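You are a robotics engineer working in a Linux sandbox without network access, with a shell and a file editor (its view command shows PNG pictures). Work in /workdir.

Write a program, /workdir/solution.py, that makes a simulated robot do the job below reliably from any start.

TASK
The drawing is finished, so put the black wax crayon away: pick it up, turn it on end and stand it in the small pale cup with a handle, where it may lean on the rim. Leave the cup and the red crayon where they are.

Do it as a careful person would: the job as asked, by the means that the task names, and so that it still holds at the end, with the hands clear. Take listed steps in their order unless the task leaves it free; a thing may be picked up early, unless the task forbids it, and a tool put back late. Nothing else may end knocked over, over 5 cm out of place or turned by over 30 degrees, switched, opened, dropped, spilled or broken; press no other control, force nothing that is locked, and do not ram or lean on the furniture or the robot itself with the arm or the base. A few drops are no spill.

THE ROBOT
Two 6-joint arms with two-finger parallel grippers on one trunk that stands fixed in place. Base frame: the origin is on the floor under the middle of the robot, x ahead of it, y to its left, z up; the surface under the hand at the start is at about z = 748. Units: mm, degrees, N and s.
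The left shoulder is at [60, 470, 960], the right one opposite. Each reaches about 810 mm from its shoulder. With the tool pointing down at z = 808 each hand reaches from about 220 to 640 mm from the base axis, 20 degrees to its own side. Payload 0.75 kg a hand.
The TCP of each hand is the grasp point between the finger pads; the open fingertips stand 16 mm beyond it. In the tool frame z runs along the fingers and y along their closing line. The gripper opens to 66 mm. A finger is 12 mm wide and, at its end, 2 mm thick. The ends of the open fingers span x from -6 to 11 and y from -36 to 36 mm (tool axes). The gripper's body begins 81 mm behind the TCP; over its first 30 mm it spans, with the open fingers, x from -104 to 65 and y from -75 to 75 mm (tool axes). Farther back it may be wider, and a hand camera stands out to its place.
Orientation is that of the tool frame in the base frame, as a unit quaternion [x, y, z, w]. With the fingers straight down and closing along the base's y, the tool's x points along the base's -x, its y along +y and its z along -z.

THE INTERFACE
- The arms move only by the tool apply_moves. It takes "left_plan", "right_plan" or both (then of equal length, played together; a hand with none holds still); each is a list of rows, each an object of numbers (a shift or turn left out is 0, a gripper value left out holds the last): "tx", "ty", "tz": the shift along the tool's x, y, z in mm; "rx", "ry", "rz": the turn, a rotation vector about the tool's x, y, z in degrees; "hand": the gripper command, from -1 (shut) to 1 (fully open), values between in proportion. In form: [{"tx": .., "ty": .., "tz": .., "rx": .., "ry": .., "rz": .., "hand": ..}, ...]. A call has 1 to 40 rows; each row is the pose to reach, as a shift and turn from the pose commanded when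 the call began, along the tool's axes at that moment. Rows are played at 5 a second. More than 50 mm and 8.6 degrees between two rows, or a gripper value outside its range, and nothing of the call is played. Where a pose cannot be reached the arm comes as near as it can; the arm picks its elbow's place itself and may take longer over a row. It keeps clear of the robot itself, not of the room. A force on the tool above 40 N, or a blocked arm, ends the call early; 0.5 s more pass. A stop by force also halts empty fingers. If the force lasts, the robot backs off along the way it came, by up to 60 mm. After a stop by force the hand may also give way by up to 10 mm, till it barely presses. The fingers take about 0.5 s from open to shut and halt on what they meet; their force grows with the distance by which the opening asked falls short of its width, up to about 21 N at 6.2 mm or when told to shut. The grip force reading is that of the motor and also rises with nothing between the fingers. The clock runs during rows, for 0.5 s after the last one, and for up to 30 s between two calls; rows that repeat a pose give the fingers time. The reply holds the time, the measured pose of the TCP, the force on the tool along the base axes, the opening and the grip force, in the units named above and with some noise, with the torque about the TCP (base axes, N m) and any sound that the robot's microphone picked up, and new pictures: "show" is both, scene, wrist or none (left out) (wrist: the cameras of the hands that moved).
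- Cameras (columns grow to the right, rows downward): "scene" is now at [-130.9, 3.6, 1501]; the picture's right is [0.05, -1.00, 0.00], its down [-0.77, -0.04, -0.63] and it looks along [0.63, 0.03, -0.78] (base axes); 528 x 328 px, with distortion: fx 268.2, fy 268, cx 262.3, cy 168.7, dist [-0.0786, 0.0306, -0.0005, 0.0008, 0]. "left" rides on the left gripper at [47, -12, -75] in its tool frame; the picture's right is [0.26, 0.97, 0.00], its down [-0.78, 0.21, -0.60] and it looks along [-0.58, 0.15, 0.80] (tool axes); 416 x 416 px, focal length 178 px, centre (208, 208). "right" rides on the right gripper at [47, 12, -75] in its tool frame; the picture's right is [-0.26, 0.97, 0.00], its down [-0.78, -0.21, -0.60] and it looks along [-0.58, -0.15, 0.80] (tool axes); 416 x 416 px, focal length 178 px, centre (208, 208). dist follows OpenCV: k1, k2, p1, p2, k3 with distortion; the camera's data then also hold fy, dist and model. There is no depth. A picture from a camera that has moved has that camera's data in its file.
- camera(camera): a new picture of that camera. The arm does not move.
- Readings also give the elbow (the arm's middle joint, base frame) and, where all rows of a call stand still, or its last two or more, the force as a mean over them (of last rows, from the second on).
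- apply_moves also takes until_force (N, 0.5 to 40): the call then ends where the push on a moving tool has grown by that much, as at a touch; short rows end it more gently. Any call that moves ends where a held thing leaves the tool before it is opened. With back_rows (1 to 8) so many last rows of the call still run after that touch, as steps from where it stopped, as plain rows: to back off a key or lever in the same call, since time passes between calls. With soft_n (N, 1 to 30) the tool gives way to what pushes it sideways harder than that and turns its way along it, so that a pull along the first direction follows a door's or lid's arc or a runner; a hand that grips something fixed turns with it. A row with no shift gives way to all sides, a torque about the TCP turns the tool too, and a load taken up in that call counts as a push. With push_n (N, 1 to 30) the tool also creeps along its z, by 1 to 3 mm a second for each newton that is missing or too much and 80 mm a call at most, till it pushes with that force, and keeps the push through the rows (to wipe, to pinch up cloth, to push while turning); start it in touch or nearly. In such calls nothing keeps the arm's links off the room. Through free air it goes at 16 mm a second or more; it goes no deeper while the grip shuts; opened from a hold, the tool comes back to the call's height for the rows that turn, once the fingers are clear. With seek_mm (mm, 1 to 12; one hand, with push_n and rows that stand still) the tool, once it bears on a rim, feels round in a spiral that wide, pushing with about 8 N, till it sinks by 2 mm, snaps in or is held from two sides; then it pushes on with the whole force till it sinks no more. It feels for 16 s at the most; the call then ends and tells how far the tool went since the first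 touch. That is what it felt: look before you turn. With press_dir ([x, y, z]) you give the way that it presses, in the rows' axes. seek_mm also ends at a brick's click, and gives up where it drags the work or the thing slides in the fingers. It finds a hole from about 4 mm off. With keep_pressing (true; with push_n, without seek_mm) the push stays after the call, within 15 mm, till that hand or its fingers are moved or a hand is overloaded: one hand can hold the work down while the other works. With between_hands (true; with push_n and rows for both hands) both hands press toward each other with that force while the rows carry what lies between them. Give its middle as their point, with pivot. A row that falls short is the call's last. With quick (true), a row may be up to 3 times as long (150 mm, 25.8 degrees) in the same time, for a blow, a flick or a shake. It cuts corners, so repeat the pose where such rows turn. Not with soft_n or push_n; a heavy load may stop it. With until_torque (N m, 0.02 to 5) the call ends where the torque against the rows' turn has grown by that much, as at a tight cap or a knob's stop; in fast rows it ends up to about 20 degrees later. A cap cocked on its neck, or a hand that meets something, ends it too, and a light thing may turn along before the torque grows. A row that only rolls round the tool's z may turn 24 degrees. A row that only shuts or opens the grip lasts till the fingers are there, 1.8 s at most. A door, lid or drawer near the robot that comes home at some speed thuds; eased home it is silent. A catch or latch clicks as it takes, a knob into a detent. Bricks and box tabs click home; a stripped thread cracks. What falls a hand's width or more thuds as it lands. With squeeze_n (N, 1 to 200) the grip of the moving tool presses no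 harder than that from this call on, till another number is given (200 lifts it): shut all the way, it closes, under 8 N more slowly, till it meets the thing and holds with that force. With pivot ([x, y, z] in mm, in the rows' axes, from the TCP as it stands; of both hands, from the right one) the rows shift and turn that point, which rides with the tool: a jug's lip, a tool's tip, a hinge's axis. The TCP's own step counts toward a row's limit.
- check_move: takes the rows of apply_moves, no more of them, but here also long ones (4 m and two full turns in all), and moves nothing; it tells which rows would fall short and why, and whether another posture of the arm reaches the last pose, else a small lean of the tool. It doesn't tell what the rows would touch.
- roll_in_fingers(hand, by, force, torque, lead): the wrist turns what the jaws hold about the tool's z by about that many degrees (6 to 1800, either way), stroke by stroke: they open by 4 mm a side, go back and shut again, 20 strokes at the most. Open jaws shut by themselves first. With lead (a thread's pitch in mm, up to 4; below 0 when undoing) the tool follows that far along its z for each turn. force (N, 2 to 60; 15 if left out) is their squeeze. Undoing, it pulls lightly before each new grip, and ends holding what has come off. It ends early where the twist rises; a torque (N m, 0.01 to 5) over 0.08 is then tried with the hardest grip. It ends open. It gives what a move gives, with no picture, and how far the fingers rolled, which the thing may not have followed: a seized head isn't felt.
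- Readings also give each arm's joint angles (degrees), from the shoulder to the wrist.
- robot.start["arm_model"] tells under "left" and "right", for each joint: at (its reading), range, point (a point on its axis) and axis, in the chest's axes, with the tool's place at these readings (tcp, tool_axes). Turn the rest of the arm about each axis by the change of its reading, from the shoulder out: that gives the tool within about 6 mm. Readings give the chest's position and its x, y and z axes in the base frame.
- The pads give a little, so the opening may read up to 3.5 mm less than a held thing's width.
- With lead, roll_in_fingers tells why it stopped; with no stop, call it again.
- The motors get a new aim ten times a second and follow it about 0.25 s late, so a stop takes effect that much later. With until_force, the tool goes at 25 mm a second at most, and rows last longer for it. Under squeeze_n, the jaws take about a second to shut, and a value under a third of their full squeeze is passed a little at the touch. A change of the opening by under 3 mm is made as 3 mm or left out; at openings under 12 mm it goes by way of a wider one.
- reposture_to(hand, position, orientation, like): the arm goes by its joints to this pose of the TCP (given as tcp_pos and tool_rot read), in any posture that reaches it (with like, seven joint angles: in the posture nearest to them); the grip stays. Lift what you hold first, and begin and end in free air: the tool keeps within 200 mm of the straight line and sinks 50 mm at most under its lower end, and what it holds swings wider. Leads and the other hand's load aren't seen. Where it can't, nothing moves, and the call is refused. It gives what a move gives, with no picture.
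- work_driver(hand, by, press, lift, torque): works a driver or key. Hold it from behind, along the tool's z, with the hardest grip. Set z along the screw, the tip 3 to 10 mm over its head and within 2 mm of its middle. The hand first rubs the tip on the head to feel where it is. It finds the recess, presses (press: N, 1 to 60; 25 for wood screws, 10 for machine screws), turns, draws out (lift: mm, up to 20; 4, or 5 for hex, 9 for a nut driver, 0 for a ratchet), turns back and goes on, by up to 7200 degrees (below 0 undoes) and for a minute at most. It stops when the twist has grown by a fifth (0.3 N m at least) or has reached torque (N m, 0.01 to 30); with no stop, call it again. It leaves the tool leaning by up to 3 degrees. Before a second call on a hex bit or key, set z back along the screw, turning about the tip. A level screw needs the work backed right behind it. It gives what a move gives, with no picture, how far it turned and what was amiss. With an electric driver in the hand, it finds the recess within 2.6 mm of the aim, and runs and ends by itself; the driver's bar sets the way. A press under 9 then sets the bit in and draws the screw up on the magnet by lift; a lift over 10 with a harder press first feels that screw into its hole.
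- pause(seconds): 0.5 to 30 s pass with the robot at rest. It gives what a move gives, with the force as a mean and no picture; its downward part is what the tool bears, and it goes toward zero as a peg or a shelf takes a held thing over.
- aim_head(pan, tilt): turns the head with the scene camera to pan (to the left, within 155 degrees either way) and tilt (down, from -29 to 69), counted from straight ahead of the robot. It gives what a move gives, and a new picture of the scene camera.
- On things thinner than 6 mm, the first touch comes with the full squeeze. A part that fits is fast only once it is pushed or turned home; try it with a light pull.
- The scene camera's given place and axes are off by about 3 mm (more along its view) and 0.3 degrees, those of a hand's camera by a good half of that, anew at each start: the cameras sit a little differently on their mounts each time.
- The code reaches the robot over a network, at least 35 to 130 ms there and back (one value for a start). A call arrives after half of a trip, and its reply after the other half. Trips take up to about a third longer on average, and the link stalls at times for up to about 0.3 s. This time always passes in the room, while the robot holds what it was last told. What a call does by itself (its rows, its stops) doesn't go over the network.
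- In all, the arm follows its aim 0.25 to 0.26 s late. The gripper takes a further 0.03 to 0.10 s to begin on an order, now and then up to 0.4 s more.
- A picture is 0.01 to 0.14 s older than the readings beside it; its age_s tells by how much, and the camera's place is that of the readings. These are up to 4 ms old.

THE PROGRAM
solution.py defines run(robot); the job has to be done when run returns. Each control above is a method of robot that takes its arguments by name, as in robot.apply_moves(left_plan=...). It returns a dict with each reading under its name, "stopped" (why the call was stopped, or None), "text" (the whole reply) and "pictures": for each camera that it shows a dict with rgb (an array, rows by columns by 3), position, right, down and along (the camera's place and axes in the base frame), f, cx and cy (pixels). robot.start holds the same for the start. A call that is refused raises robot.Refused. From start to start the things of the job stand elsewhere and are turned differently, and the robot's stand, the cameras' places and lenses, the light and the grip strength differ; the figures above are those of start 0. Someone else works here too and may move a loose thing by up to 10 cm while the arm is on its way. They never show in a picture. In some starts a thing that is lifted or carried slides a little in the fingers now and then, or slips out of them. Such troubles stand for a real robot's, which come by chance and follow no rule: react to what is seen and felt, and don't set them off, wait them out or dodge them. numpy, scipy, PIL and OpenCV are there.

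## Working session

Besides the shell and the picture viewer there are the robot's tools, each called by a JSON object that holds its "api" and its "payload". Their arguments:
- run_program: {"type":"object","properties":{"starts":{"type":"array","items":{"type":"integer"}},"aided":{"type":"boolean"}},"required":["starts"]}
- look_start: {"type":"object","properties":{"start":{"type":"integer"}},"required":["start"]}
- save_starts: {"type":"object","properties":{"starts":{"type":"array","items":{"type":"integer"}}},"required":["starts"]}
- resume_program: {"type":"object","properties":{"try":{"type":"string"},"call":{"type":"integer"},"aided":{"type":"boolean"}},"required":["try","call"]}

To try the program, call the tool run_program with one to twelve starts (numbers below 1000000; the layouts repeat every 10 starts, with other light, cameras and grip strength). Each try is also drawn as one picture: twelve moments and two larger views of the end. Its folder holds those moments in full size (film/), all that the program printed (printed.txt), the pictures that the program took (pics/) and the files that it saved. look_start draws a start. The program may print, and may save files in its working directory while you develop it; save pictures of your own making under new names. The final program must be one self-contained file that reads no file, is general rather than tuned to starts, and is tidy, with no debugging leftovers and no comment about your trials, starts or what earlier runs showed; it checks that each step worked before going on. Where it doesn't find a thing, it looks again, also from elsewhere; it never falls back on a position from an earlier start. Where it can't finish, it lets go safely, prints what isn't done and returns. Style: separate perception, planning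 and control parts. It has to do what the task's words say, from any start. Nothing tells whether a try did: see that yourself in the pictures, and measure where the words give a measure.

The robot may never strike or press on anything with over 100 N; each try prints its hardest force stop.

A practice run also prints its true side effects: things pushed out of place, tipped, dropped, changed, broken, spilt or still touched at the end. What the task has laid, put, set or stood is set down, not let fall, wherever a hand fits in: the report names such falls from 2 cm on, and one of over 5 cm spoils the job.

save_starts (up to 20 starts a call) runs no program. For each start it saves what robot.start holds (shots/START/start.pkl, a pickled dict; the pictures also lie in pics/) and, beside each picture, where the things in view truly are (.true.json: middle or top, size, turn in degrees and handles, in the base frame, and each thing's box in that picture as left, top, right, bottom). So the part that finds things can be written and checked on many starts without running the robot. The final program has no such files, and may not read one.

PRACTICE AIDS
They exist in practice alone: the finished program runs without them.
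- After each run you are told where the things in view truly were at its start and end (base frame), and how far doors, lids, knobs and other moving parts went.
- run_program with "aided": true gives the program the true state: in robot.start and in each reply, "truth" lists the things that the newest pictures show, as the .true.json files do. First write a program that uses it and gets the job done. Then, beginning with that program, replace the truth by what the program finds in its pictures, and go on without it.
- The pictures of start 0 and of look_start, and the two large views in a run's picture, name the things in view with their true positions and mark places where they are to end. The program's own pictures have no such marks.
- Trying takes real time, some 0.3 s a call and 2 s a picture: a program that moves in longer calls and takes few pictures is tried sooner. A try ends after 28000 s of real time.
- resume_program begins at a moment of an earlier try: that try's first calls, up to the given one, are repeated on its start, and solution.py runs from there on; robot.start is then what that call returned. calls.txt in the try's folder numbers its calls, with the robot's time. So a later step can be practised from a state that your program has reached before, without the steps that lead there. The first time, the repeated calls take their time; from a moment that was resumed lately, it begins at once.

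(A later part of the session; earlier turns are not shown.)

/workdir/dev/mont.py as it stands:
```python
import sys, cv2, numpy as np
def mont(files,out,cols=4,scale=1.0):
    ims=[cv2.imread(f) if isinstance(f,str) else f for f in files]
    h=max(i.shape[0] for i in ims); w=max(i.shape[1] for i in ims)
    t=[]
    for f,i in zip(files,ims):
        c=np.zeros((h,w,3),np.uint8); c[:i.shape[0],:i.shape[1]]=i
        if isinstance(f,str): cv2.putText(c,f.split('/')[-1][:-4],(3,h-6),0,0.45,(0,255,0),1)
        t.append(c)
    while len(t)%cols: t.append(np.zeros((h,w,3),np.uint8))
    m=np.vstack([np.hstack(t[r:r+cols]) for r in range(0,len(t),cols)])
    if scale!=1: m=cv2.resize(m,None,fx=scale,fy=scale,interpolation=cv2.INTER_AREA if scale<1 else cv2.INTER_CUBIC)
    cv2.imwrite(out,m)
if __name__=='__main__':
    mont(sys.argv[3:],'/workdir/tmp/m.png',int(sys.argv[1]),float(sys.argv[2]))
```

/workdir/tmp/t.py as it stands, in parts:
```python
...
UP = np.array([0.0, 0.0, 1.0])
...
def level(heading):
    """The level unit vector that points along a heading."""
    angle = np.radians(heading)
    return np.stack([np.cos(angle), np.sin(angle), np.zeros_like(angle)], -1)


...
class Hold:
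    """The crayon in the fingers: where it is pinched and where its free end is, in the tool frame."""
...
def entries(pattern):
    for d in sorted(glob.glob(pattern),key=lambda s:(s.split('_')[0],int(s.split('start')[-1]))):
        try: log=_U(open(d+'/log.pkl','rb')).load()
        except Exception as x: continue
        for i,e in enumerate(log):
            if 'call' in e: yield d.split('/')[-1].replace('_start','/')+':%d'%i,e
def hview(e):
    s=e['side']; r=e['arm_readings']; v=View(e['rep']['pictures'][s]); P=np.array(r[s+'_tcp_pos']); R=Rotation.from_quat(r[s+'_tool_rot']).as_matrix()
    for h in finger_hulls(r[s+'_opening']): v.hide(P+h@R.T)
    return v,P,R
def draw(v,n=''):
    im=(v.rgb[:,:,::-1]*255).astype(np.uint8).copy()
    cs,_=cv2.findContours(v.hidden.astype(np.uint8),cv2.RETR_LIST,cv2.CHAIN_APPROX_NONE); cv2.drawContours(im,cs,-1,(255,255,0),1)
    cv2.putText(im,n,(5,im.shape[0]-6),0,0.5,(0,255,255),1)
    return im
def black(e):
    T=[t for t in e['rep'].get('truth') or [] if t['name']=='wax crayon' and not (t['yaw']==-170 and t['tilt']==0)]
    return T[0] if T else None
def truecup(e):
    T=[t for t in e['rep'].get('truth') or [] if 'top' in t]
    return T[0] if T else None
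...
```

{"api": "run_program", "payload": {"starts": [13,20,26,16,18,14,23,24,27,28,29,30], "aided": true}}

```text
start 13: the program ran to its end; ended at 158 s after 105 calls; force stops 0; side effects: none; picture: runs/011_start13/film.png
truly, at the start (base frame, mm): wax crayon middle [307.0, -80.0, 753.0], turned -111.0 degrees; espresso cup top [458.0, -12.0, 755.0], turned -62.0 degrees; espresso cup middle [466.0, -27.0, 777.0], turned -62.0 degrees; wax crayon middle [471.0, -251.0, 753.0], turned -170.0 degrees
truly, at the end (base frame, mm): wax crayon middle [470.0, -13.0, 793.0], turned -37.0 degrees; espresso cup top [458.0, -12.0, 755.0], turned -62.0 degrees; wax crayon middle [471.0, -251.0, 753.0], turned -170.0 degrees
Looking again: the crayon isn't where it was seen.
The black crayon stands in the cup.

start 20: the program ran to its end; ended at 91 s after 66 calls; force stops 0; side effects: none; picture: runs/011_start20/film.png
truly, at the start (base frame, mm): wax crayon middle [301.0, -27.0, 753.0], turned 77.0 degrees; espresso cup top [415.0, 116.0, 755.0], turned 92.0 degrees; espresso cup middle [414.0, 133.0, 777.0], turned 92.0 degrees; wax crayon middle [340.0, -318.0, 753.0], turned -170.0 degrees
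truly, at the end (base frame, mm): wax crayon middle [419.0, 131.0, 795.0], turned -127.0 degrees; espresso cup top [415.0, 116.0, 755.0], turned 92.0 degrees; wax crayon middle [340.0, -318.0, 753.0], turned -170.0 degrees; espresso cup middle [414.0, 133.0, 777.0], turned 92.0 degrees
Looking again: the crayon isn't where it was seen.
The black crayon stands in the cup.

start 26: the program ran to its end; ended at 87 s after 61 calls; force stops 0; side effects: none; picture: runs/011_start26/film.png
truly, at the start (base frame, mm): wax crayon middle [269.0, -49.0, 753.0], turned 60.0 degrees; espresso cup top [403.0, 84.0, 755.0], turned 22.0 degrees; wax crayon middle [390.0, -165.0, 753.0], turned -170.0 degrees; espresso cup middle [419.0, 90.0, 777.0], turned 22.0 degrees
truly, at the end (base frame, mm): wax crayon middle [404.0, 86.0, 788.0], turned -154.0 degrees; espresso cup top [402.0, 84.0, 755.0], turned 23.0 degrees; wax crayon middle [390.0, -165.0, 753.0], turned -170.0 degrees; espresso cup middle [418.0, 91.0, 777.0], turned 23.0 degrees
Looking again: the crayon isn't where it was seen.
The black crayon stands in the cup.

start 16: the program ran to its end; ended at 86 s after 63 calls; force stops 0; side effects: none; picture: runs/011_start16/film.png
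truly, at the start (base frame, mm): wax crayon middle [269.0, -49.0, 753.0], turned 60.0 degrees; espresso cup top [403.0, 84.0, 755.0], turned 22.0 degrees; espresso cup middle [419.0, 91.0, 777.0], turned 22.0 degrees; wax crayon middle [390.0, -165.0, 753.0], turned -170.0 degrees
truly, at the end (base frame, mm): wax crayon middle [401.0, 87.0, 788.0], turned 27.0 degrees; espresso cup top [401.0, 84.0, 755.0], turned 26.0 degrees; wax crayon middle [390.0, -165.0, 753.0], turned -170.0 degrees; espresso cup middle [416.0, 91.0, 777.0], turned 26.0 degrees
Looking again: the crayon isn't where it was seen.
The black crayon stands in the cup.

start 18: the program ran to its end; ended at 81 s after 53 calls; force stops 0; side effects: none; picture: runs/011_start18/film.png
truly, at the start (base frame, mm): wax crayon middle [375.0, 50.0, 753.0], turned -135.0 degrees; espresso cup top [356.0, 210.0, 755.0], turned -19.0 degrees; wax crayon middle [340.0, -52.0, 753.0], turned -170.0 degrees; espresso cup middle [373.0, 204.0, 777.0], turned -19.0 degrees
truly, at the end (base frame, mm): wax crayon middle [352.0, 210.0, 788.0], turned -21.0 degrees; espresso cup top [356.0, 210.0, 755.0], turned -19.0 degrees; espresso cup middle [373.0, 204.0, 777.0], turned -19.0 degrees
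The black crayon stands in the cup.

start 14: the program ran to its end; ended at 83 s after 58 calls; force stops 0; side effects: none; picture: runs/011_start14/film.png
truly, at the start (base frame, mm): wax crayon middle [330.0, -246.0, 753.0], turned -69.0 degrees; espresso cup top [277.0, 10.0, 755.0], turned -150.0 degrees; espresso cup middle [262.0, 1.0, 777.0], turned -150.0 degrees; wax crayon middle [340.0, -328.0, 753.0], turned -170.0 degrees
truly, at the end (base frame, mm): wax crayon middle [275.0, 27.0, 797.0], turned -67.0 degrees; espresso cup top [277.0, 10.0, 755.0], turned -150.0 degrees; wax crayon middle [340.0, -328.0, 753.0], turned -170.0 degrees
Looking again: the crayon isn't where it was seen.
The black crayon stands in the cup.

start 23: the program ran to its end; ended at 64 s after 49 calls; force stops 0; side effects: none; picture: runs/011_start23/film.png
truly, at the start (base frame, mm): wax crayon middle [307.0, -80.0, 753.0], turned -111.0 degrees; espresso cup top [458.0, -12.0, 755.0], turned -62.0 degrees; wax crayon middle [471.0, -251.0, 753.0], turned -170.0 degrees; espresso cup middle [466.0, -27.0, 777.0], turned -62.0 degrees
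truly, at the end (base frame, mm): wax crayon middle [472.0, -18.0, 796.0], turned -78.0 degrees; espresso cup top [457.0, -13.0, 755.0], turned -65.0 degrees; wax crayon middle [471.0, -251.0, 753.0], turned -170.0 degrees
The black crayon stands in the cup.

start 24: the program ran to its end; ended at 77 s after 57 calls; force stops 0; side effects: none; picture: runs/011_start24/film.png
truly, at the start (base frame, mm): wax crayon middle [330.0, -246.0, 753.0], turned -69.0 degrees; espresso cup top [277.0, 10.0, 755.0], turned -150.0 degrees; espresso cup middle [262.0, 1.0, 777.0], turned -150.0 degrees; wax crayon middle [340.0, -328.0, 753.0], turned -170.0 degrees
truly, at the end (base frame, mm): wax crayon middle [274.0, 24.0, 795.0], turned -106.0 degrees; espresso cup top [277.0, 10.0, 755.0], turned -150.0 degrees; wax crayon middle [340.0, -328.0, 753.0], turned -170.0 degrees
Looking again: the crayon isn't where it was seen.
The black crayon stands in the cup.

start 27: the program ran to its end; ended at 71 s after 50 calls; force stops 0; side effects: none; picture: runs/011_start27/film.png
truly, at the start (base frame, mm): wax crayon middle [384.0, -207.0, 753.0], turned 124.0 degrees; espresso cup top [286.0, 110.0, 755.0], turned 147.0 degrees; wax crayon middle [340.0, -293.0, 753.0], turned -170.0 degrees; espresso cup middle [271.0, 120.0, 777.0], turned 147.0 degrees; cut glass vase middle [770.0, -5.0, 866.0], turned 90.0 degrees
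truly, at the end (base frame, mm): wax crayon middle [280.0, 125.0, 795.0], turned -167.0 degrees; espresso cup top [286.0, 110.0, 755.0], turned 147.0 degrees; wax crayon middle [340.0, -293.0, 753.0], turned -170.0 degrees; espresso cup middle [271.0, 119.0, 777.0], turned 147.0 degrees
The black crayon stands in the cup.

start 28: the program ran to its end; ended at 79 s after 51 calls; force stops 0; side effects: none; picture: runs/011_start28/film.png
truly, at the start (base frame, mm): wax crayon middle [375.0, 50.0, 753.0], turned -135.0 degrees; espresso cup top [356.0, 210.0, 755.0], turned -19.0 degrees; espresso cup middle [373.0, 204.0, 777.0], turned -19.0 degrees; wax crayon middle [340.0, -52.0, 753.0], turned -170.0 degrees
truly, at the end (base frame, mm): wax crayon middle [353.0, 209.0, 788.0], turned -15.0 degrees; espresso cup top [356.0, 210.0, 755.0], turned -19.0 degrees; espresso cup middle [373.0, 204.0, 777.0], turned -19.0 degrees
The black crayon stands in the cup.

start 29: the program ran to its end; ended at 90 s after 62 calls; force stops 0; side effects: none; picture: runs/011_start29/film.png
truly, at the start (base frame, mm): wax crayon middle [306.0, -14.0, 753.0], turned -14.0 degrees; espresso cup top [328.0, 117.0, 755.0], turned -92.0 degrees; espresso cup middle [327.0, 100.0, 777.0], turned -92.0 degrees; wax crayon middle [309.0, -301.0, 753.0], turned -170.0 degrees
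truly, at the end (base frame, mm): wax crayon middle [335.0, 127.0, 793.0], turned 120.0 degrees; espresso cup top [328.0, 117.0, 755.0], turned -91.0 degrees; wax crayon middle [309.0, -301.0, 753.0], turned -170.0 degrees; espresso cup middle [327.0, 100.0, 777.0], turned -91.0 degrees
Looking again: the crayon isn't where it was seen.
The black crayon stands in the cup.

start 30: the program ran to its end; ended at 74 s after 51 calls; force stops 0; side effects: none; picture: runs/011_start30/film.png
truly, at the start (base frame, mm): wax crayon middle [301.0, -27.0, 753.0], turned 77.0 degrees; espresso cup top [415.0, 116.0, 755.0], turned 92.0 degrees; espresso cup middle [414.0, 133.0, 777.0], turned 92.0 degrees; wax crayon middle [340.0, -318.0, 753.0], turned -170.0 degrees
truly, at the end (base frame, mm): wax crayon middle [413.0, 129.0, 793.0], turned 168.0 degrees; espresso cup top [414.0, 116.0, 755.0], turned 93.0 degrees; wax crayon middle [340.0, -318.0, 753.0], turned -170.0 degrees; espresso cup middle [414.0, 133.0, 777.0], turned 93.0 degrees
The black crayon stands in the cup.
```

```bash
cd /workdir && for k in 26 18; do echo == $k; cut -c1-200 runs/011_start$k/trace.txt | grep -v check_move; done
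```

```text
== 26
2 apply_moves travel<park left 2.8 9 [321.  430.5 996.8] F [12.5 -3.7  4.1] o 66.0
4 apply_moves travel<park right 6.0 12 [ 320.1 -432.3  997.5] F [12.1  2.5  4.6] o 66.0
5 aim_head survey None 7.3 ([269.0, -49.0, 753.0], 60.0, 0) ([403.0, 84.0, 755.0], 22.0, None)
    dbg {'find_cup': array([38., 25.]), 'handle': array([24.,  4.])}
7 apply_moves travel<fetch right 13.7 14 [309.3 -79.2 859.6] F [-10.5 -12.8   1.7] o 66.0
8 camera look<come_down<fetch right None cr [265.6 -50.5 753.5] 149 ([269.0, -49.0, 753.0], 60.0, 0) ([403.0, 84.0, 755.0], 22.0, None)
9 apply_moves reach<come_down<fetch right 15.0 3 [295.7 -57.4 819.2] F [-4.8 -8.3  3.1] o 40.0
10 camera look<come_down<fetch right None cr [270.1 -43.9 759. ] -32 ([340.0, -21.0, 754.0], -11.0, 2) ([403.0, 84.0, 755.0], 22.0, None)
11 apply_moves park right 16.4 3 [292.8 -60.1 844.5] F [-2.8 -2.1 -8.7] o 40.0
13 apply_moves travel<park right 20.3 15 [ 322.4 -430.4  997.3] F [12.6  3.2  1.6] o 40.0
14 aim_head survey None 21.3 ([366.0, -26.0, 754.0], -11.0, 83) ([403.0, 84.0, 755.0], 22.0, None)
    dbg {'find_cup': array([37., 25.]), 'handle': array([33.,  3.])}
16 apply_moves travel<fetch right 28.6 19 [348.  -82.4 859.5] F [ -8.5 -11.1   1.9] o 66.0
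17 camera look<come_down<fetch right None cr [359.4 -28.1 753.5] 78 ([366.0, -26.0, 754.0], -11.0, 83) ([403.0, 84.0, 755.0], 22.0, None)
18 apply_moves reach<come_down<fetch right 29.8 3 [364.9 -51.1 817.4] F [ -7.2 -10.    3.4] o 40.0
19 camera look<come_down<fetch right None cr [371.3 -25.8 757.6] -104 ([366.0, -26.0, 754.0], -11.0, 83) ([403.0, 84.0, 755.0], 22.0, None)
20 apply_moves reach<come_down<fetch right 30.9 2 [367.5 -48.7 800.3] F [ 0.6 -0.5  5.7] o 40.0
21 camera look<come_down<fetch right None cr [371.1 -26.  757.7] -103 ([366.0, -26.0, 754.0], -11.0, 83) ([403.0, 84.0, 755.0], 22.0, None)
22 apply_moves reach<come_down<fetch right 32.0 2 [364.6 -52.  780.8] F [3.5 4.2 5.1] o 40.0
23 apply_moves touch_down<come_down<fetch right 33.2 3 [364.2 -52.5 777.4] F [0.3 0.7 5. ] o 40.0
24 apply_moves touch_down<come_down<fetch right 34.4 3 [364.6 -52.  775.5] F [1.5 3.  5.8] o 40.0
25 apply_moves touch_down<come_down<fetch right 35.5 3 [364.  -52.6 772.9] F [0.2 0.3 5.1] o 40.0
26 apply_moves touch_down<come_down<fetch right 36.7 3 [363.3 -53.4 768.7] F [-3.8 -3.3  5.3] o 40.0
27 apply_moves touch_down<come_down<fetch right 37.8 3 [363.1 -53.8 766.2] F [-4.2 -4.6  6.4] o 40.0
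28 apply_moves touch_down<come_down<fetch right 39.0 3 [363.3 -53.7 766.2] F [-4.7 -7.2  9.9] o 40.3
29 apply_moves touch_down<come_down<fetch right 39.9 2 [363.4 -53.7 766.2] F [-7.  -8.7  9.3] o 40.5
30 apply_moves grip<pick_up<fetch right 41.5 4 [362.1 -53.3 766. ] F [-6.  -5.7  5.2] o 9.5
31 apply_moves pick_up<fetch right 43.0 5 [356.4 -77.9 856.9] F [10.2 13.3 -5.2] o 9.5
32 camera look<pick_up<fetch right None ([360.0, -51.0, 844.0], -6.0, 77) ([403.0, 84.0, 755.0], 22.0, None)
    dbg {'length': np.float64(69.5)}
34 apply_moves travel<deliver right 46.9 14 [349.9 -29.2 888.6] F [ -7.4 -14.1   0.8] o 9.4
35 apply_moves travel<deliver right 50.2 13 [343.6  15.3 886.6] F [ 4.  16.2 -6.9] o 9.4
36 camera look<steer_into_cup<deliver right None ([345.0, 23.0, 862.0], -165.0, 84) ([403.0, 84.0, 755.0], 22.0, None)
    dbg {'length': np.float64(68.0), 'track': array([82., 47., 40.])}
37 apply_moves reach<steer_into_cup<deliver right 54.4 3 [370.5  59.7 908.8] F [ -6.3 -16.6   1.5] o 9.4
38 apply_moves reach<steer_into_cup<deliver right 55.4 2 [373.2  60.1 893.3] F [ -6.7 -14.9   4.2] o 9.4
39 camera look<steer_into_cup<deliver right None cup [401.7  77.1 803.7] ([375.0, 68.0, 868.0], -165.0, 85) ([403.0, 84.0, 755.0], 22.0, None)
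    dbg {'length': np.float64(68.5), 'track': array([71., 60., 54.])}
40 apply_moves reach<steer_into_cup<deliver right 58.0 3 [405.7  80.9 883.1] F [ -8.1 -17.1   4. ] o 9.4
41 camera look<steer_into_cup<deliver right None cup [403.5  80.7 802.3] ([407.0, 88.0, 858.0], -165.0, 85) ([403.0, 84.0, 755.0], 22.0, None)
    dbg {'track': array([54., 60., 53.])}
42 apply_moves reach<steer_into_cup<deliver right 60.3 2 [405.6  83.3 866. ] F [0.8 4.3 4.7] o 9.4
43 apply_moves reach<steer_into_cup<deliver right 61.3 2 [401.9  81.  859. ] F [1.1 4.9 5.3] o 9.4
44 camera look<steer_into_cup<deliver right None cup [401.9  80.8 805.9] ([404.0, 89.0, 834.0], -165.0, 86) ([403.0, 84.0, 755.0], 22.0, None)
    dbg {'track': array([82., 64., 59.])}
45 apply_moves steer_into_cup<deliver right 63.7 2 [401.6  81.  837.4] F [-1.2 -1.7  4.9] o 9.4
46 camera look<steer_into_cup<deliver right None cup [403.   80.4 804.1] ([403.0, 89.0, 812.0], -165.0, 86) ([403.0, 84.0, 755.0], 22.0, None)
    dbg {'track': array([80., 62., 58.])}
47 apply_moves touch_down<stand_in_cup<deliver right 66.3 3 [401.4  80.7 834.3] F [-2.3 -3.8  5.1] o 9.4
48 apply_moves touch_down<stand_in_cup<deliver right 67.4 3 [401.4  80.9 831.9] F [-1.9 -3.2  5.6] o 9.4
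49 apply_moves touch_down<stand_in_cup<deliver right 68.6 3 [401.4  80.5 829.3] F [-2.2 -4.2  5.9] o 9.4
50 apply_moves touch_down<stand_in_cup<deliver right 69.7 3 [401.3  80.7 827. ] F [-2.7 -3.6  5. ] o 9.4
51 apply_moves touch_down<stand_in_cup<deliver right 70.9 3 [401.3  80.3 822.9] F [-3.5 -6.2  5.5] o 9.4
52 apply_moves touch_down<stand_in_cup<deliver right 72.0 3 [401.1  80.2 821.1] F [-4.7 -8.6  6.6] o 9.4
53 apply_moves touch_down<stand_in_cup<deliver right 73.2 3 [401.3  80.5 821.1] F [ -5.4 -10.1   7.1] o 9.4
54 apply_moves touch_down<stand_in_cup<deliver right 74.3 3 [401.8  81.3 821.2] F [ -7.1 -15.1   9.2] o 9.4
55 apply_moves touch_down<stand_in_cup<deliver right 75.3 2 [401.8  81.4 821.2] F [ -6.4 -10.5   6.9] o 9.4
56 apply_moves let_go<stand_in_cup<deliver right 77.0 5 [401.5  81.2 818.3] F [-3.3 -5.7  4.8] o 22.4
57 apply_moves stand_in_cup<deliver right 78.4 4 [367.2  61.4 861.5] F [ 7.9 16.6 -8.7] o 22.4
58 camera look<stand_in_cup<deliver right None cup [403.5  79.8 805.5] ([404.0, 86.0, 788.0], -154.0, 88) ([402.0, 84.0, 755.0], 23.0, None)
    dbg {'track': array([100.,  59.,  53.]), 'in_cup': np.float64(1.0)}
60 apply_moves travel<park right 85.5 19 [ 318.6 -431.9  994.3] F [-1.7  1.1 -8.4] o 22.4
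61 aim_head survey None 86.6 ([404.0, 86.0, 788.0], -154.0, 88) ([402.0, 84.0, 755.0], 23.0, None)
    dbg {'find_cup': array([46., 24.]), 'handle': array([18.,  5.])}
== 18
2 apply_moves travel<park left 2.1 5 [321.1 431.3 997.7] F [13.  -2.3  4.5] o 66.0
4 apply_moves travel<park right 6.3 16 [ 321.6 -431.3  997.2] F [13.   2.6  2.7] o 66.0
5 aim_head survey None 7.4 ([375.0, 50.0, 753.0], -135.0, 0) ([356.0, 210.0, 755.0], -19.0, None)
    dbg {'find_cup': array([46., 30.]), 'handle': array([12.,  5.])}
7 apply_moves travel<fetch left 16.2 19 [329.4 251.2 929. ] F [-8.5  8.6  0.5] o 66.0
8 apply_moves travel<fetch left 20.6 19 [339.5  77.5 858.5] F [-7.8 11.9  2.2] o 66.0
9 camera look<come_down<fetch left None cr [366.8  46.1 753.5] 133 ([375.0, 50.0, 753.0], -135.0, 0) ([356.0, 210.0, 755.0], -19.0, None)
10 apply_moves reach<come_down<fetch left 22.0 3 [358.8  63.  812.2] F [-7.5 10.8  3.3] o 40.0
11 camera look<come_down<fetch left None cr [378.2  45.1 751.8] 133 ([375.0, 50.0, 753.0], -135.0, 0) ([356.0, 210.0, 755.0], -19.0, None)
12 apply_moves reach<come_down<fetch left 23.2 2 [360.5  61.1 792.8] F [-6.6  8.2  4.1] o 40.0
13 camera look<come_down<fetch left None cr [376.9  44.5 754.1] 133 ([375.0, 50.0, 753.0], -135.0, 0) ([356.0, 210.0, 755.0], -19.0, None)
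14 apply_moves reach<come_down<fetch left 24.4 2 [361.3  59.5 780.3] F [-1.3  1.6  4.8] o 40.0
15 apply_moves touch_down<come_down<fetch left 25.6 3 [362.   60.  777.1] F [-4.1  3.5  5.6] o 40.0
16 apply_moves touch_down<come_down<fetch left 26.8 3 [362.5  59.5 775.7] F [-0.1 -1.4  5.4] o 40.0
17 apply_moves touch_down<come_down<fetch left 28.0 3 [362.7  59.9 772.4] F [ 0.4 -0.5  5.5] o 40.0
18 apply_moves touch_down<come_down<fetch left 29.2 3 [362.7  60.3 770. ] F [-0.2  0.5  5.7] o 40.0
19 apply_moves touch_down<come_down<fetch left 30.4 3 [362.3  60.2 767.5] F [-1.4  1.5  5.1] o 40.0
20 apply_moves touch_down<come_down<fetch left 31.5 3 [362.7  60.7 764.6] F [-1.8  3.1  7.5] o 40.0
21 apply_moves touch_down<come_down<fetch left 32.7 3 [362.8  60.5 764.6] F [-3.4  3.3 10.9] o 40.0
22 apply_moves touch_down<come_down<fetch left 33.7 2 [362.8  60.5 764.6] F [-3.1  5.1  8.2] o 40.2
23 apply_moves grip<pick_up<fetch left 35.3 4 [363.4  60.7 764.6] F [-1.   3.   5.9] o 9.6
24 apply_moves pick_up<fetch left 36.9 5 [351.9  75.3 852.5] F [ 3.7 -2.7 -8.1] o 9.6
25 camera look<pick_up<fetch left None ([366.0, 69.0, 841.0], -126.0, 20) ([356.0, 210.0, 755.0], -19.0, None)
    dbg {'length': np.float64(66.0)}
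27 apply_moves travel<deliver left 42.9 23 [435.7 237.3 902.1] F [ 3.9 -1.3  4.6] o 9.6
28 camera look<steer_into_cup<deliver left None ([436.0, 234.0, 887.0], -23.0, 74) ([356.0, 210.0, 755.0], -19.0, None)
    dbg {'length': np.float64(65.0), 'track': array([100.,  62.,  55.])}
29 apply_moves reach<steer_into_cup<deliver left 46.5 3 [380.  245.8 873.1] F [17.2 -1.7 -7.1] o 9.6
30 apply_moves reach<steer_into_cup<deliver left 47.5 2 [379.  244.2 884.4] F [-2.3  0.8 -8.9] o 9.6
31 camera look<steer_into_cup<deliver left None cup [357.4 219.  801.1] ([379.0, 240.0, 870.0], -22.0, 74) ([356.0, 210.0, 755.0], -19.0, None)
    dbg {'length': np.float64(65.5), 'track': array([76., 55., 45.])}
32 apply_moves reach<steer_into_cup<deliver left 50.5 3 [356.7 214.8 882.2] F [16.3 -4.5 -7. ] o 9.6
33 camera look<steer_into_cup<deliver left None cup [355.1 216.8 801. ] ([357.0, 211.0, 867.0], -22.0, 74) ([356.0, 210.0, 755.0], -19.0, None)
    dbg {'track': array([51., 64., 56.])}
34 apply_moves reach<steer_into_cup<deliver left 52.8 2 [358.2 214.4 867.9] F [ 3.7 -1.1  5.1] o 9.6
35 apply_moves reach<steer_into_cup<deliver left 53.7 2 [357.9 216.5 856.2] F [ 3.6 -0.7  5.7] o 9.6
36 camera look<steer_into_cup<deliver left None cup [356.8 216.9 804. ] ([359.0, 212.0, 841.0], -22.0, 74) ([356.0, 210.0, 755.0], -19.0, None)
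    dbg {'track': array([82., 61., 52.])}
37 apply_moves steer_into_cup<deliver left 56.1 2 [356.9 216.7 833.9] F [ 4.1 -0.2  5.8] o 9.6
38 camera look<steer_into_cup<deliver left None cup [355.5 215.7 802.3] ([358.0, 212.0, 818.0], -22.0, 74) ([356.0, 210.0, 755.0], -19.0, None)
    dbg {'track': array([79., 63., 54.])}
39 apply_moves touch_down<stand_in_cup<deliver left 58.9 3 [355.6 216.7 830.8] F [-2.1  3.1  5.1] o 9.6
40 apply_moves touch_down<stand_in_cup<deliver left 60.1 3 [355.8 216.7 828.7] F [-0.2  1.3  5.1] o 9.6
41 apply_moves touch_down<stand_in_cup<deliver left 61.3 3 [355.2 216.7 826.7] F [0.  2.2 4.5] o 9.6
42 apply_moves touch_down<stand_in_cup<deliver left 62.5 3 [355.2 216.5 824.7] F [0.6 1.1 4.6] o 9.6
43 apply_moves touch_down<stand_in_cup<deliver left 63.7 3 [354.8 216.6 821.9] F [-0.9  1.8  5.4] o 9.6
44 apply_moves touch_down<stand_in_cup<deliver left 64.9 3 [354.3 216.9 818. ] F [-3.2  2.   6.4] o 9.6
45 apply_moves touch_down<stand_in_cup<deliver left 66.1 3 [354.3 216.9 816.3] F [-3.2  1.9  6.1] o 9.6
46 apply_moves touch_down<stand_in_cup<deliver left 67.3 3 [353.6 216.9 813.3] F [-8.8  3.8  5.6] o 9.6
47 apply_moves let_go<stand_in_cup<deliver left 69.3 5 [353.6 216.8 813.3] F [ 0.   0.  -0.5] o 22.4
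48 apply_moves stand_in_cup<deliver left 70.7 4 [378.8 249.1 859.8] F [-2.1 -1.8 -8.5] o 22.4
49 camera look<stand_in_cup<deliver left None cup [355.  215.6 803.2] ([352.0, 210.0, 788.0], -21.0, 53) ([356.0, 210.0, 755.0], -19.0, None)
    dbg {'track': array([100.,  56.,  49.]), 'in_cup': np.float64(1.0)}
51 apply_moves travel<park left 76.4 13 [352.2 342.6 934.9] F [13.2 -0.6 -0.4] o 22.4
52 apply_moves travel<park left 79.5 13 [ 319.   431.3 1000. ] F [-10.    1.1  -7.1] o 22.4
53 aim_head survey None 80.6 ([352.0, 210.0, 788.0], -21.0, 53) ([356.0, 210.0, 755.0], -19.0, None)
    dbg {'find_cup': array([50., 30.]), 'handle': array([34.,  6.])}
```

```bash
cd /workdir && cat > dev/t_end.py <<'EOF'
ims=[]
for n,e in entries(sys.argv[1]):
    if e['call']=='camera' and 'stand_in_cup' in e['tag']:
        v,P,R=hview(e); t=black(e); im=draw(v,n+' z%d'%t['centre'][2]); ims.append(im)
mont(ims[-12:],'tmp/m.png',4,0.9)
EOF
cat dev/p0_head.py dev/p1_see.py dev/p2_plan.py dev/t_log.py dev/t_end.py > tmp/t.py && python3 tmp/t.py 'runs/011_*'
```

```text
(no output)
```

View /workdir/tmp/m.png

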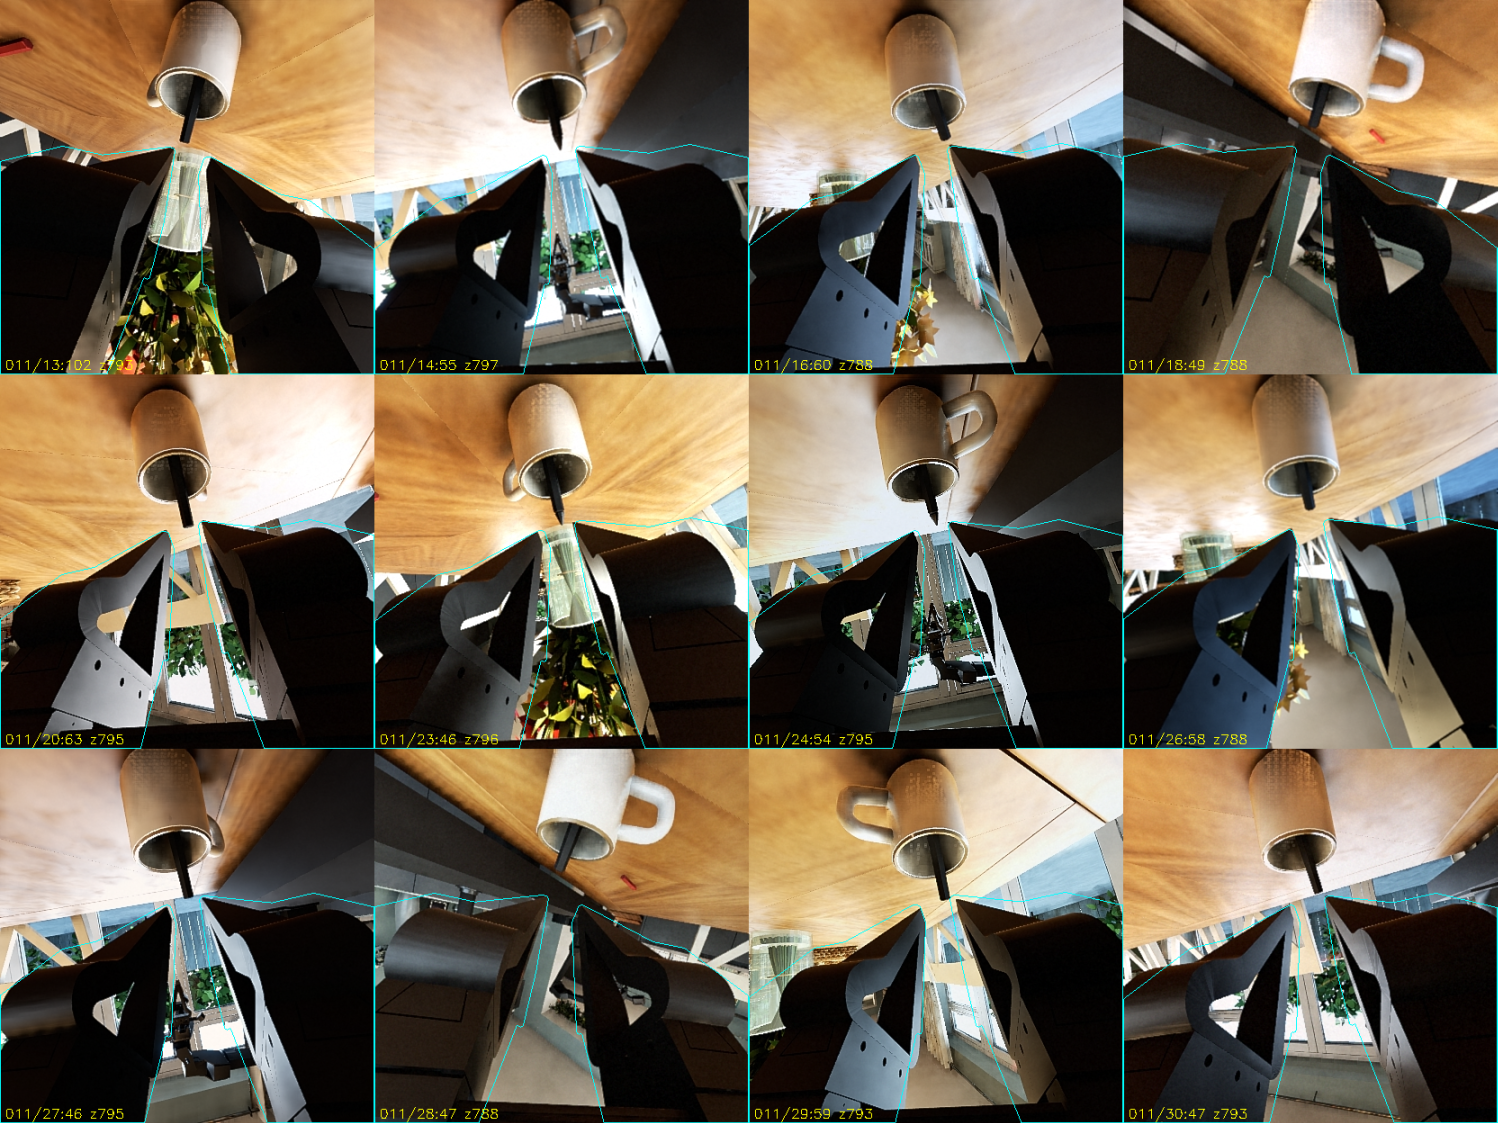

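```bash
cd /workdir && cat > dev/t_off.py <<'EOF'
import collections
byrun=collections.defaultdict(list)
for n,e in entries(sys.argv[1]): byrun[n.split(':')[0]].append((n,e))
for run,L in byrun.items():
    pre=[(n,e) for n,e in L if e['call']=='camera' and e.get('stage')==4]
    post=[(n,e) for n,e in L if e['call']=='camera' and 'stand_in_cup' in e['tag'] and e.get('hold') is None]
    if not pre or not post: continue
    e=pre[-1][1]; f=post[-1][1]; A=np.array([-level(e['aim'][3]),np.cross(UP,-level(e['aim'][3])),UP])
    s=e['side']; r=e['arm_readings']; P=np.array(r[s+'_tcp_pos']); R=Rotation.from_quat(r[s+'_tool_rot']).as_matrix(); h=Hold(*e['hold'])
    top=np.array(truecup(e)['top'],float); rim=e['cup'][0]
    est=A@(P+R@(h.end-41.5*h.direction)-rim)+[0,0,51]
    td=[x for _,x in L if 'touch_down<stand_in_cup' in x['tag']]; lg=[x for _,x in L if 'let_go<stand_in_cup' in x['tag']][-1]
    sunk=P[2]-td[-1]['rep'][s+'_tcp_pos'][2] if td else 0
    print(run,s[0],'tilt %.0f pitch %.0f len %.0f'%(e['aim'][4],h.pitch,h.length),'believed',est,'true',A@(np.array(black(e)['centre'])-top),'sunk %.0f'%sunk,'F %.0f'%max([x['rep'][s+'_wrist_force'][2] for x in td],default=0),'end',A@(np.array(black(f)['centre'])-top),'cup',np.array(truecup(f)['top'])[:2]-top[:2],truecup(f)['yaw']-truecup(e)['yaw'], 'axis',A@e['cup'][1]*57)
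EOF
cat dev/p0_head.py dev/p1_see.py dev/p2_plan.py dev/t_log.py dev/t_off.py > tmp/t.py && python3 tmp/t.py 'runs/01[01]_*'; cut -c1-170 runs/011_start13/trace.txt | grep -v check_move | sed -n 8,75p
```

```text
10 camera look<come_down<fetch right None cr [299.3 -76.1 769.3] -18 ([307.0, -80.0, 753.0], -111.0, 0) ([458.0, -12.0, 755.0], -62.0, None)
11 apply_moves reach<come_down<fetch right 16.5 3 [325.8 -84.2 799.4] F [3.7 3.3 5.6] o 40.1
12 camera look<come_down<fetch right None cr [301.1 -77.3 760. ] -18 ([228.0, -122.0, 754.0], -4.0, 178) ([458.0, -12.0, 755.0], -62.0, None)
13 apply_moves park right 18.1 4 [321.3 -89.2 842.4] F [-1.3 -1.2 -8.8] o 40.1
15 apply_moves travel<park right 21.9 14 [ 322.6 -430.7  997.2] F [12.9  3.2 -0.3] o 40.1
16 aim_head survey None 22.9 ([228.0, -122.0, 754.0], -4.0, 178) ([458.0, -12.0, 755.0], -62.0, None)
    dbg {'find_cup': array([38., 26.]), 'handle': array([12., 11.])}
18 apply_moves travel<look_into_cup left 28.6 18 [494.6  66.4 903.7] F [-17.7   8.9   1.4] o 66.0
19 camera look<look_into_cup left None ([228.0, -122.0, 754.0], -4.0, 178) ([458.0, -12.0, 755.0], -62.0, None)
    dbg {'track': array([100.,  61.,  55.]), 'in_cup': 0.0}
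21 apply_moves travel<park<look_into_cup left 36.4 18 [321.  431.1 995.5] F [11.8 -3.5  0.9] o 66.0
23 apply_moves travel<scout left 40.7 17 [399.7 121.  934.3] F [-9.6  9.  -0.2] o 66.0
24 camera look<scout left None ([228.0, -122.0, 754.0], -4.0, 178) ([458.0, -12.0, 755.0], -62.0, None)
26 apply_moves travel<park<scout left 45.2 17 [320.7 430.6 996.6] F [12.2 -4.2  3.5] o 66.0
28 apply_moves travel<fetch right 53.2 16 [ 288.5 -262.5  921.2] F [-9.6 -8.1 -0.5] o 66.0
29 apply_moves travel<fetch right 57.0 16 [ 265.7 -111.8  850. ] F [-10.1 -12.5   1.2] o 66.0
30 camera look<come_down<fetch right None cr [ 223.  -105.9  753.5] 84 ([228.0, -122.0, 754.0], -4.0, 178) ([458.0, -12.0, 755.0], -62.0, None)
31 apply_moves reach<come_down<fetch right 58.3 3 [ 215.4 -119.2  817.5] F [ 6.9  7.7 -0.3] o 40.1
32 camera look<come_down<fetch right None cr [ 221.3 -118.4  763.3] 91 ([228.0, -122.0, 754.0], -4.0, 178) ([458.0, -12.0, 755.0], -62.0, None)
33 apply_moves reach<come_down<fetch right 59.5 2 [ 217.1 -116.1  807. ] F [1.1 3.6 5.5] o 40.1
34 apply_moves reach<come_down<fetch right 60.5 2 [ 216.4 -118.2  799.5] F [2.5 2.8 5.6] o 40.1
35 camera look<come_down<fetch right None cr [ 225.  -120.   760.8] 89 ([228.0, -122.0, 754.0], -4.0, 178) ([458.0, -12.0, 755.0], -62.0, None)
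36 apply_moves reach<come_down<fetch right 61.6 2 [ 218.8 -121.7  783.5] F [-0.9  0.7  5.8] o 40.1
37 apply_moves touch_down<come_down<fetch right 62.8 3 [ 218.8 -122.5  780.4] F [-2.7 -3.9  5.6] o 40.1
38 apply_moves touch_down<come_down<fetch right 64.0 3 [ 218.9 -122.6  777.8] F [-1.6 -1.6  6.2] o 40.1
39 apply_moves touch_down<come_down<fetch right 65.2 3 [ 219.1 -122.2  777. ] F [-1.3 -2.7  8.9] o 39.8
40 apply_moves touch_down<come_down<fetch right 66.3 3 [ 219.2 -121.9  776.9] F [-2.4 -6.1 14.7] o 39.4
41 apply_moves touch_down<come_down<fetch right 67.3 2 [ 219.3 -121.9  776.9] F [-2.9 -5.9 10.5] o 39.4
42 apply_moves rake<fetch right 68.3 2 [ 222.1 -122.   777.3] F [ -9.5 -10.2   4.9] o 40.1
43 apply_moves rake<fetch right 69.3 2 [ 239.  -123.4  777.1] F [-10.6 -11.3   4.4] o 40.1
44 apply_moves rake<fetch right 70.2 2 [ 244.  -121.9  778. ] F [-10.7 -12.    6.2] o 40.1
45 apply_moves rake<fetch right 71.2 2 [ 252.3 -123.4  778.2] F [-10.1 -10.2   5. ] o 40.1
46 apply_moves rake<fetch right 72.2 2 [ 261.  -122.6  779. ] F [-11.3 -12.6   3.7] o 40.1
47 apply_moves rake<fetch right 73.1 2 [ 269.2 -122.1  778.2] F [-11.4 -11.3   5.9] o 40.1
48 apply_moves rake<fetch right 74.1 2 [ 278.1 -123.2  778.1] F [-12.2 -11.8   4.5] o 40.1
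49 apply_moves rake<fetch right 75.1 2 [ 285.8 -123.6  778.9] F [-12.1 -12.2   4.8] o 40.1
50 apply_moves rake<fetch right 76.1 2 [ 294.1 -123.9  778.3] F [-11.  -12.1   4.5] o 40.1
51 apply_moves rake<fetch right 77.2 3 [ 289.1 -125.8  792.7] F [ 9.6 10.1 -9.5] o 40.1
52 apply_moves park right 78.4 3 [ 287.7 -127.2  843.6] F [-0.4 -1.1 -9.5] o 40.1
54 apply_moves travel<park right 82.6 16 [ 306.  -279.9  928.1] F [12.6  7.9 -1.5] o 40.1
55 apply_moves travel<park right 86.3 16 [ 319.4 -431.4  993.4] F [-0.8  0.9 -8.9] o 40.1
56 aim_head survey None 87.4 ([303.0, -124.0, 753.0], -4.0, 105) ([458.0, -12.0, 755.0], -62.0, None)
    dbg {'find_cup': array([39., 27.]), 'handle': array([11., 11.])}
58 apply_moves travel<fetch left 94.8 19 [303.2 -55.2 857.7] F [-7.5 16.4  2.5] o 66.0
59 camera look<come_down<fetch left None cr [ 299.2 -122.6  753.5] 87 ([303.0, -124.0, 753.0], -4.0, 105) ([458.0, -12.0, 755.0], -62.0, None)
60 apply_moves reach<come_down<fetch left 96.3 4 [304.5 -91.3 799.9] F [-9.2 18.4  4.7] o 40.1
61 camera look<come_down<fetch left None cr [ 301.  -119.8  741. ] 84 ([303.0, -124.0, 753.0], -4.0, 105) ([458.0, -12.0, 755.0], -62.0, None)
62 apply_moves reach<come_down<fetch left 97.5 2 [304.7 -92.6 789.3] F [-6.7 10.8  5.4] o 40.1
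63 camera look<come_down<fetch left None cr [ 302.3 -118.7  749.8] 85 ([303.0, -124.0, 753.0], -4.0, 105) ([458.0, -12.0, 755.0], -62.0, None)
64 apply_moves reach<come_down<fetch left 98.6 2 [305.1 -92.5 775.2] F [-3.2  7.2  4.7] o 40.1
65 apply_moves touch_down<come_down<fetch left 99.8 3 [305.4 -92.4 773.5] F [-2.1  2.9  5.3] o 40.1
66 apply_moves touch_down<come_down<fetch left 100.9 3 [305.3 -92.  769.9] F [-1.4  3.1  5.7] o 40.1
67 apply_moves touch_down<come_down<fetch left 102.1 3 [305.3 -92.  768. ] F [-0.7 -0.1  4.9] o 40.1
68 apply_moves touch_down<come_down<fetch left 103.3 3 [304.5 -91.  762. ] F [-4.3  6.6  5.4] o 40.1
69 apply_moves touch_down<come_down<fetch left 104.5 3 [304.5 -90.9 761.4] F [-9.  14.   6.8] o 39.8
70 apply_moves touch_down<come_down<fetch left 105.6 3 [304.7 -91.1 761.4] F [-9.3 17.3  9.4] o 39.6
71 apply_moves touch_down<come_down<fetch left 106.6 2 [305.  -91.5 761.3] F [-3.4  5.   4.4] o 40.1
72 apply_moves grip<pick_up<fetch left 108.2 4 [305.3 -91.6 761.3] F [-3.5  6.5  4.8] o 9.4
73 apply_moves pick_up<fetch left 109.8 5 [306.1 -55.6 843.7] F [  9.9 -18.3  -6.4] o 9.4
74 camera look<pick_up<fetch left None ([302.0, -88.0, 835.0], -2.0, 105) ([458.0, -12.0, 755.0], -62.0, None)
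    dbg {'length': np.float64(69.5)}
76 apply_moves travel<deliver left 115.5 23 [397.9  46.9 890.7] F [  5.6 -16.7  -5.4] o 9.4
77 camera look<steer_into_cup<deliver left None ([398.0, 42.0, 861.0], -36.0, 95) ([458.0, -12.0, 755.0], -62.0, None)
    dbg {'length': np.float64(70.0), 'track': array([82., 59., 48.])}
78 apply_moves reach<steer_into_cup<deliver left 122.5 3 [424.4   6.5 912.7] F [-9.2 14.3  1. ] o 9.4
79 apply_moves reach<steer_into_cup<deliver left 123.4 2 [426.2   5.7 900.8] F [-4.8  7.2  5. ] o 9.4
80 camera look<steer_into_cup<deliver left None cup [455.4  -4.  807.3] ([426.0, 1.0, 872.0], -36.0, 96) ([458.0, -12.0, 755.0], -62.0, None)
    dbg {'length': np.float64(71.0), 'track': array([75., 60., 55.])}Traceback (most recent call last):
  File "/workdir/tmp/t.py", line 828, in <module>
    s=e['side']; r=e['arm_readings']; P=np.array(r[s+'_tcp_pos']); R=Rotation.from_quat(r[s+'_tool_rot']).as_matrix(); h=Hold(*e['hold'])
                                                                                                                         ~~~~^^^^^^^^^^^^
TypeError: __main__.Hold() argument after * must be an iterable, not NoneType
```

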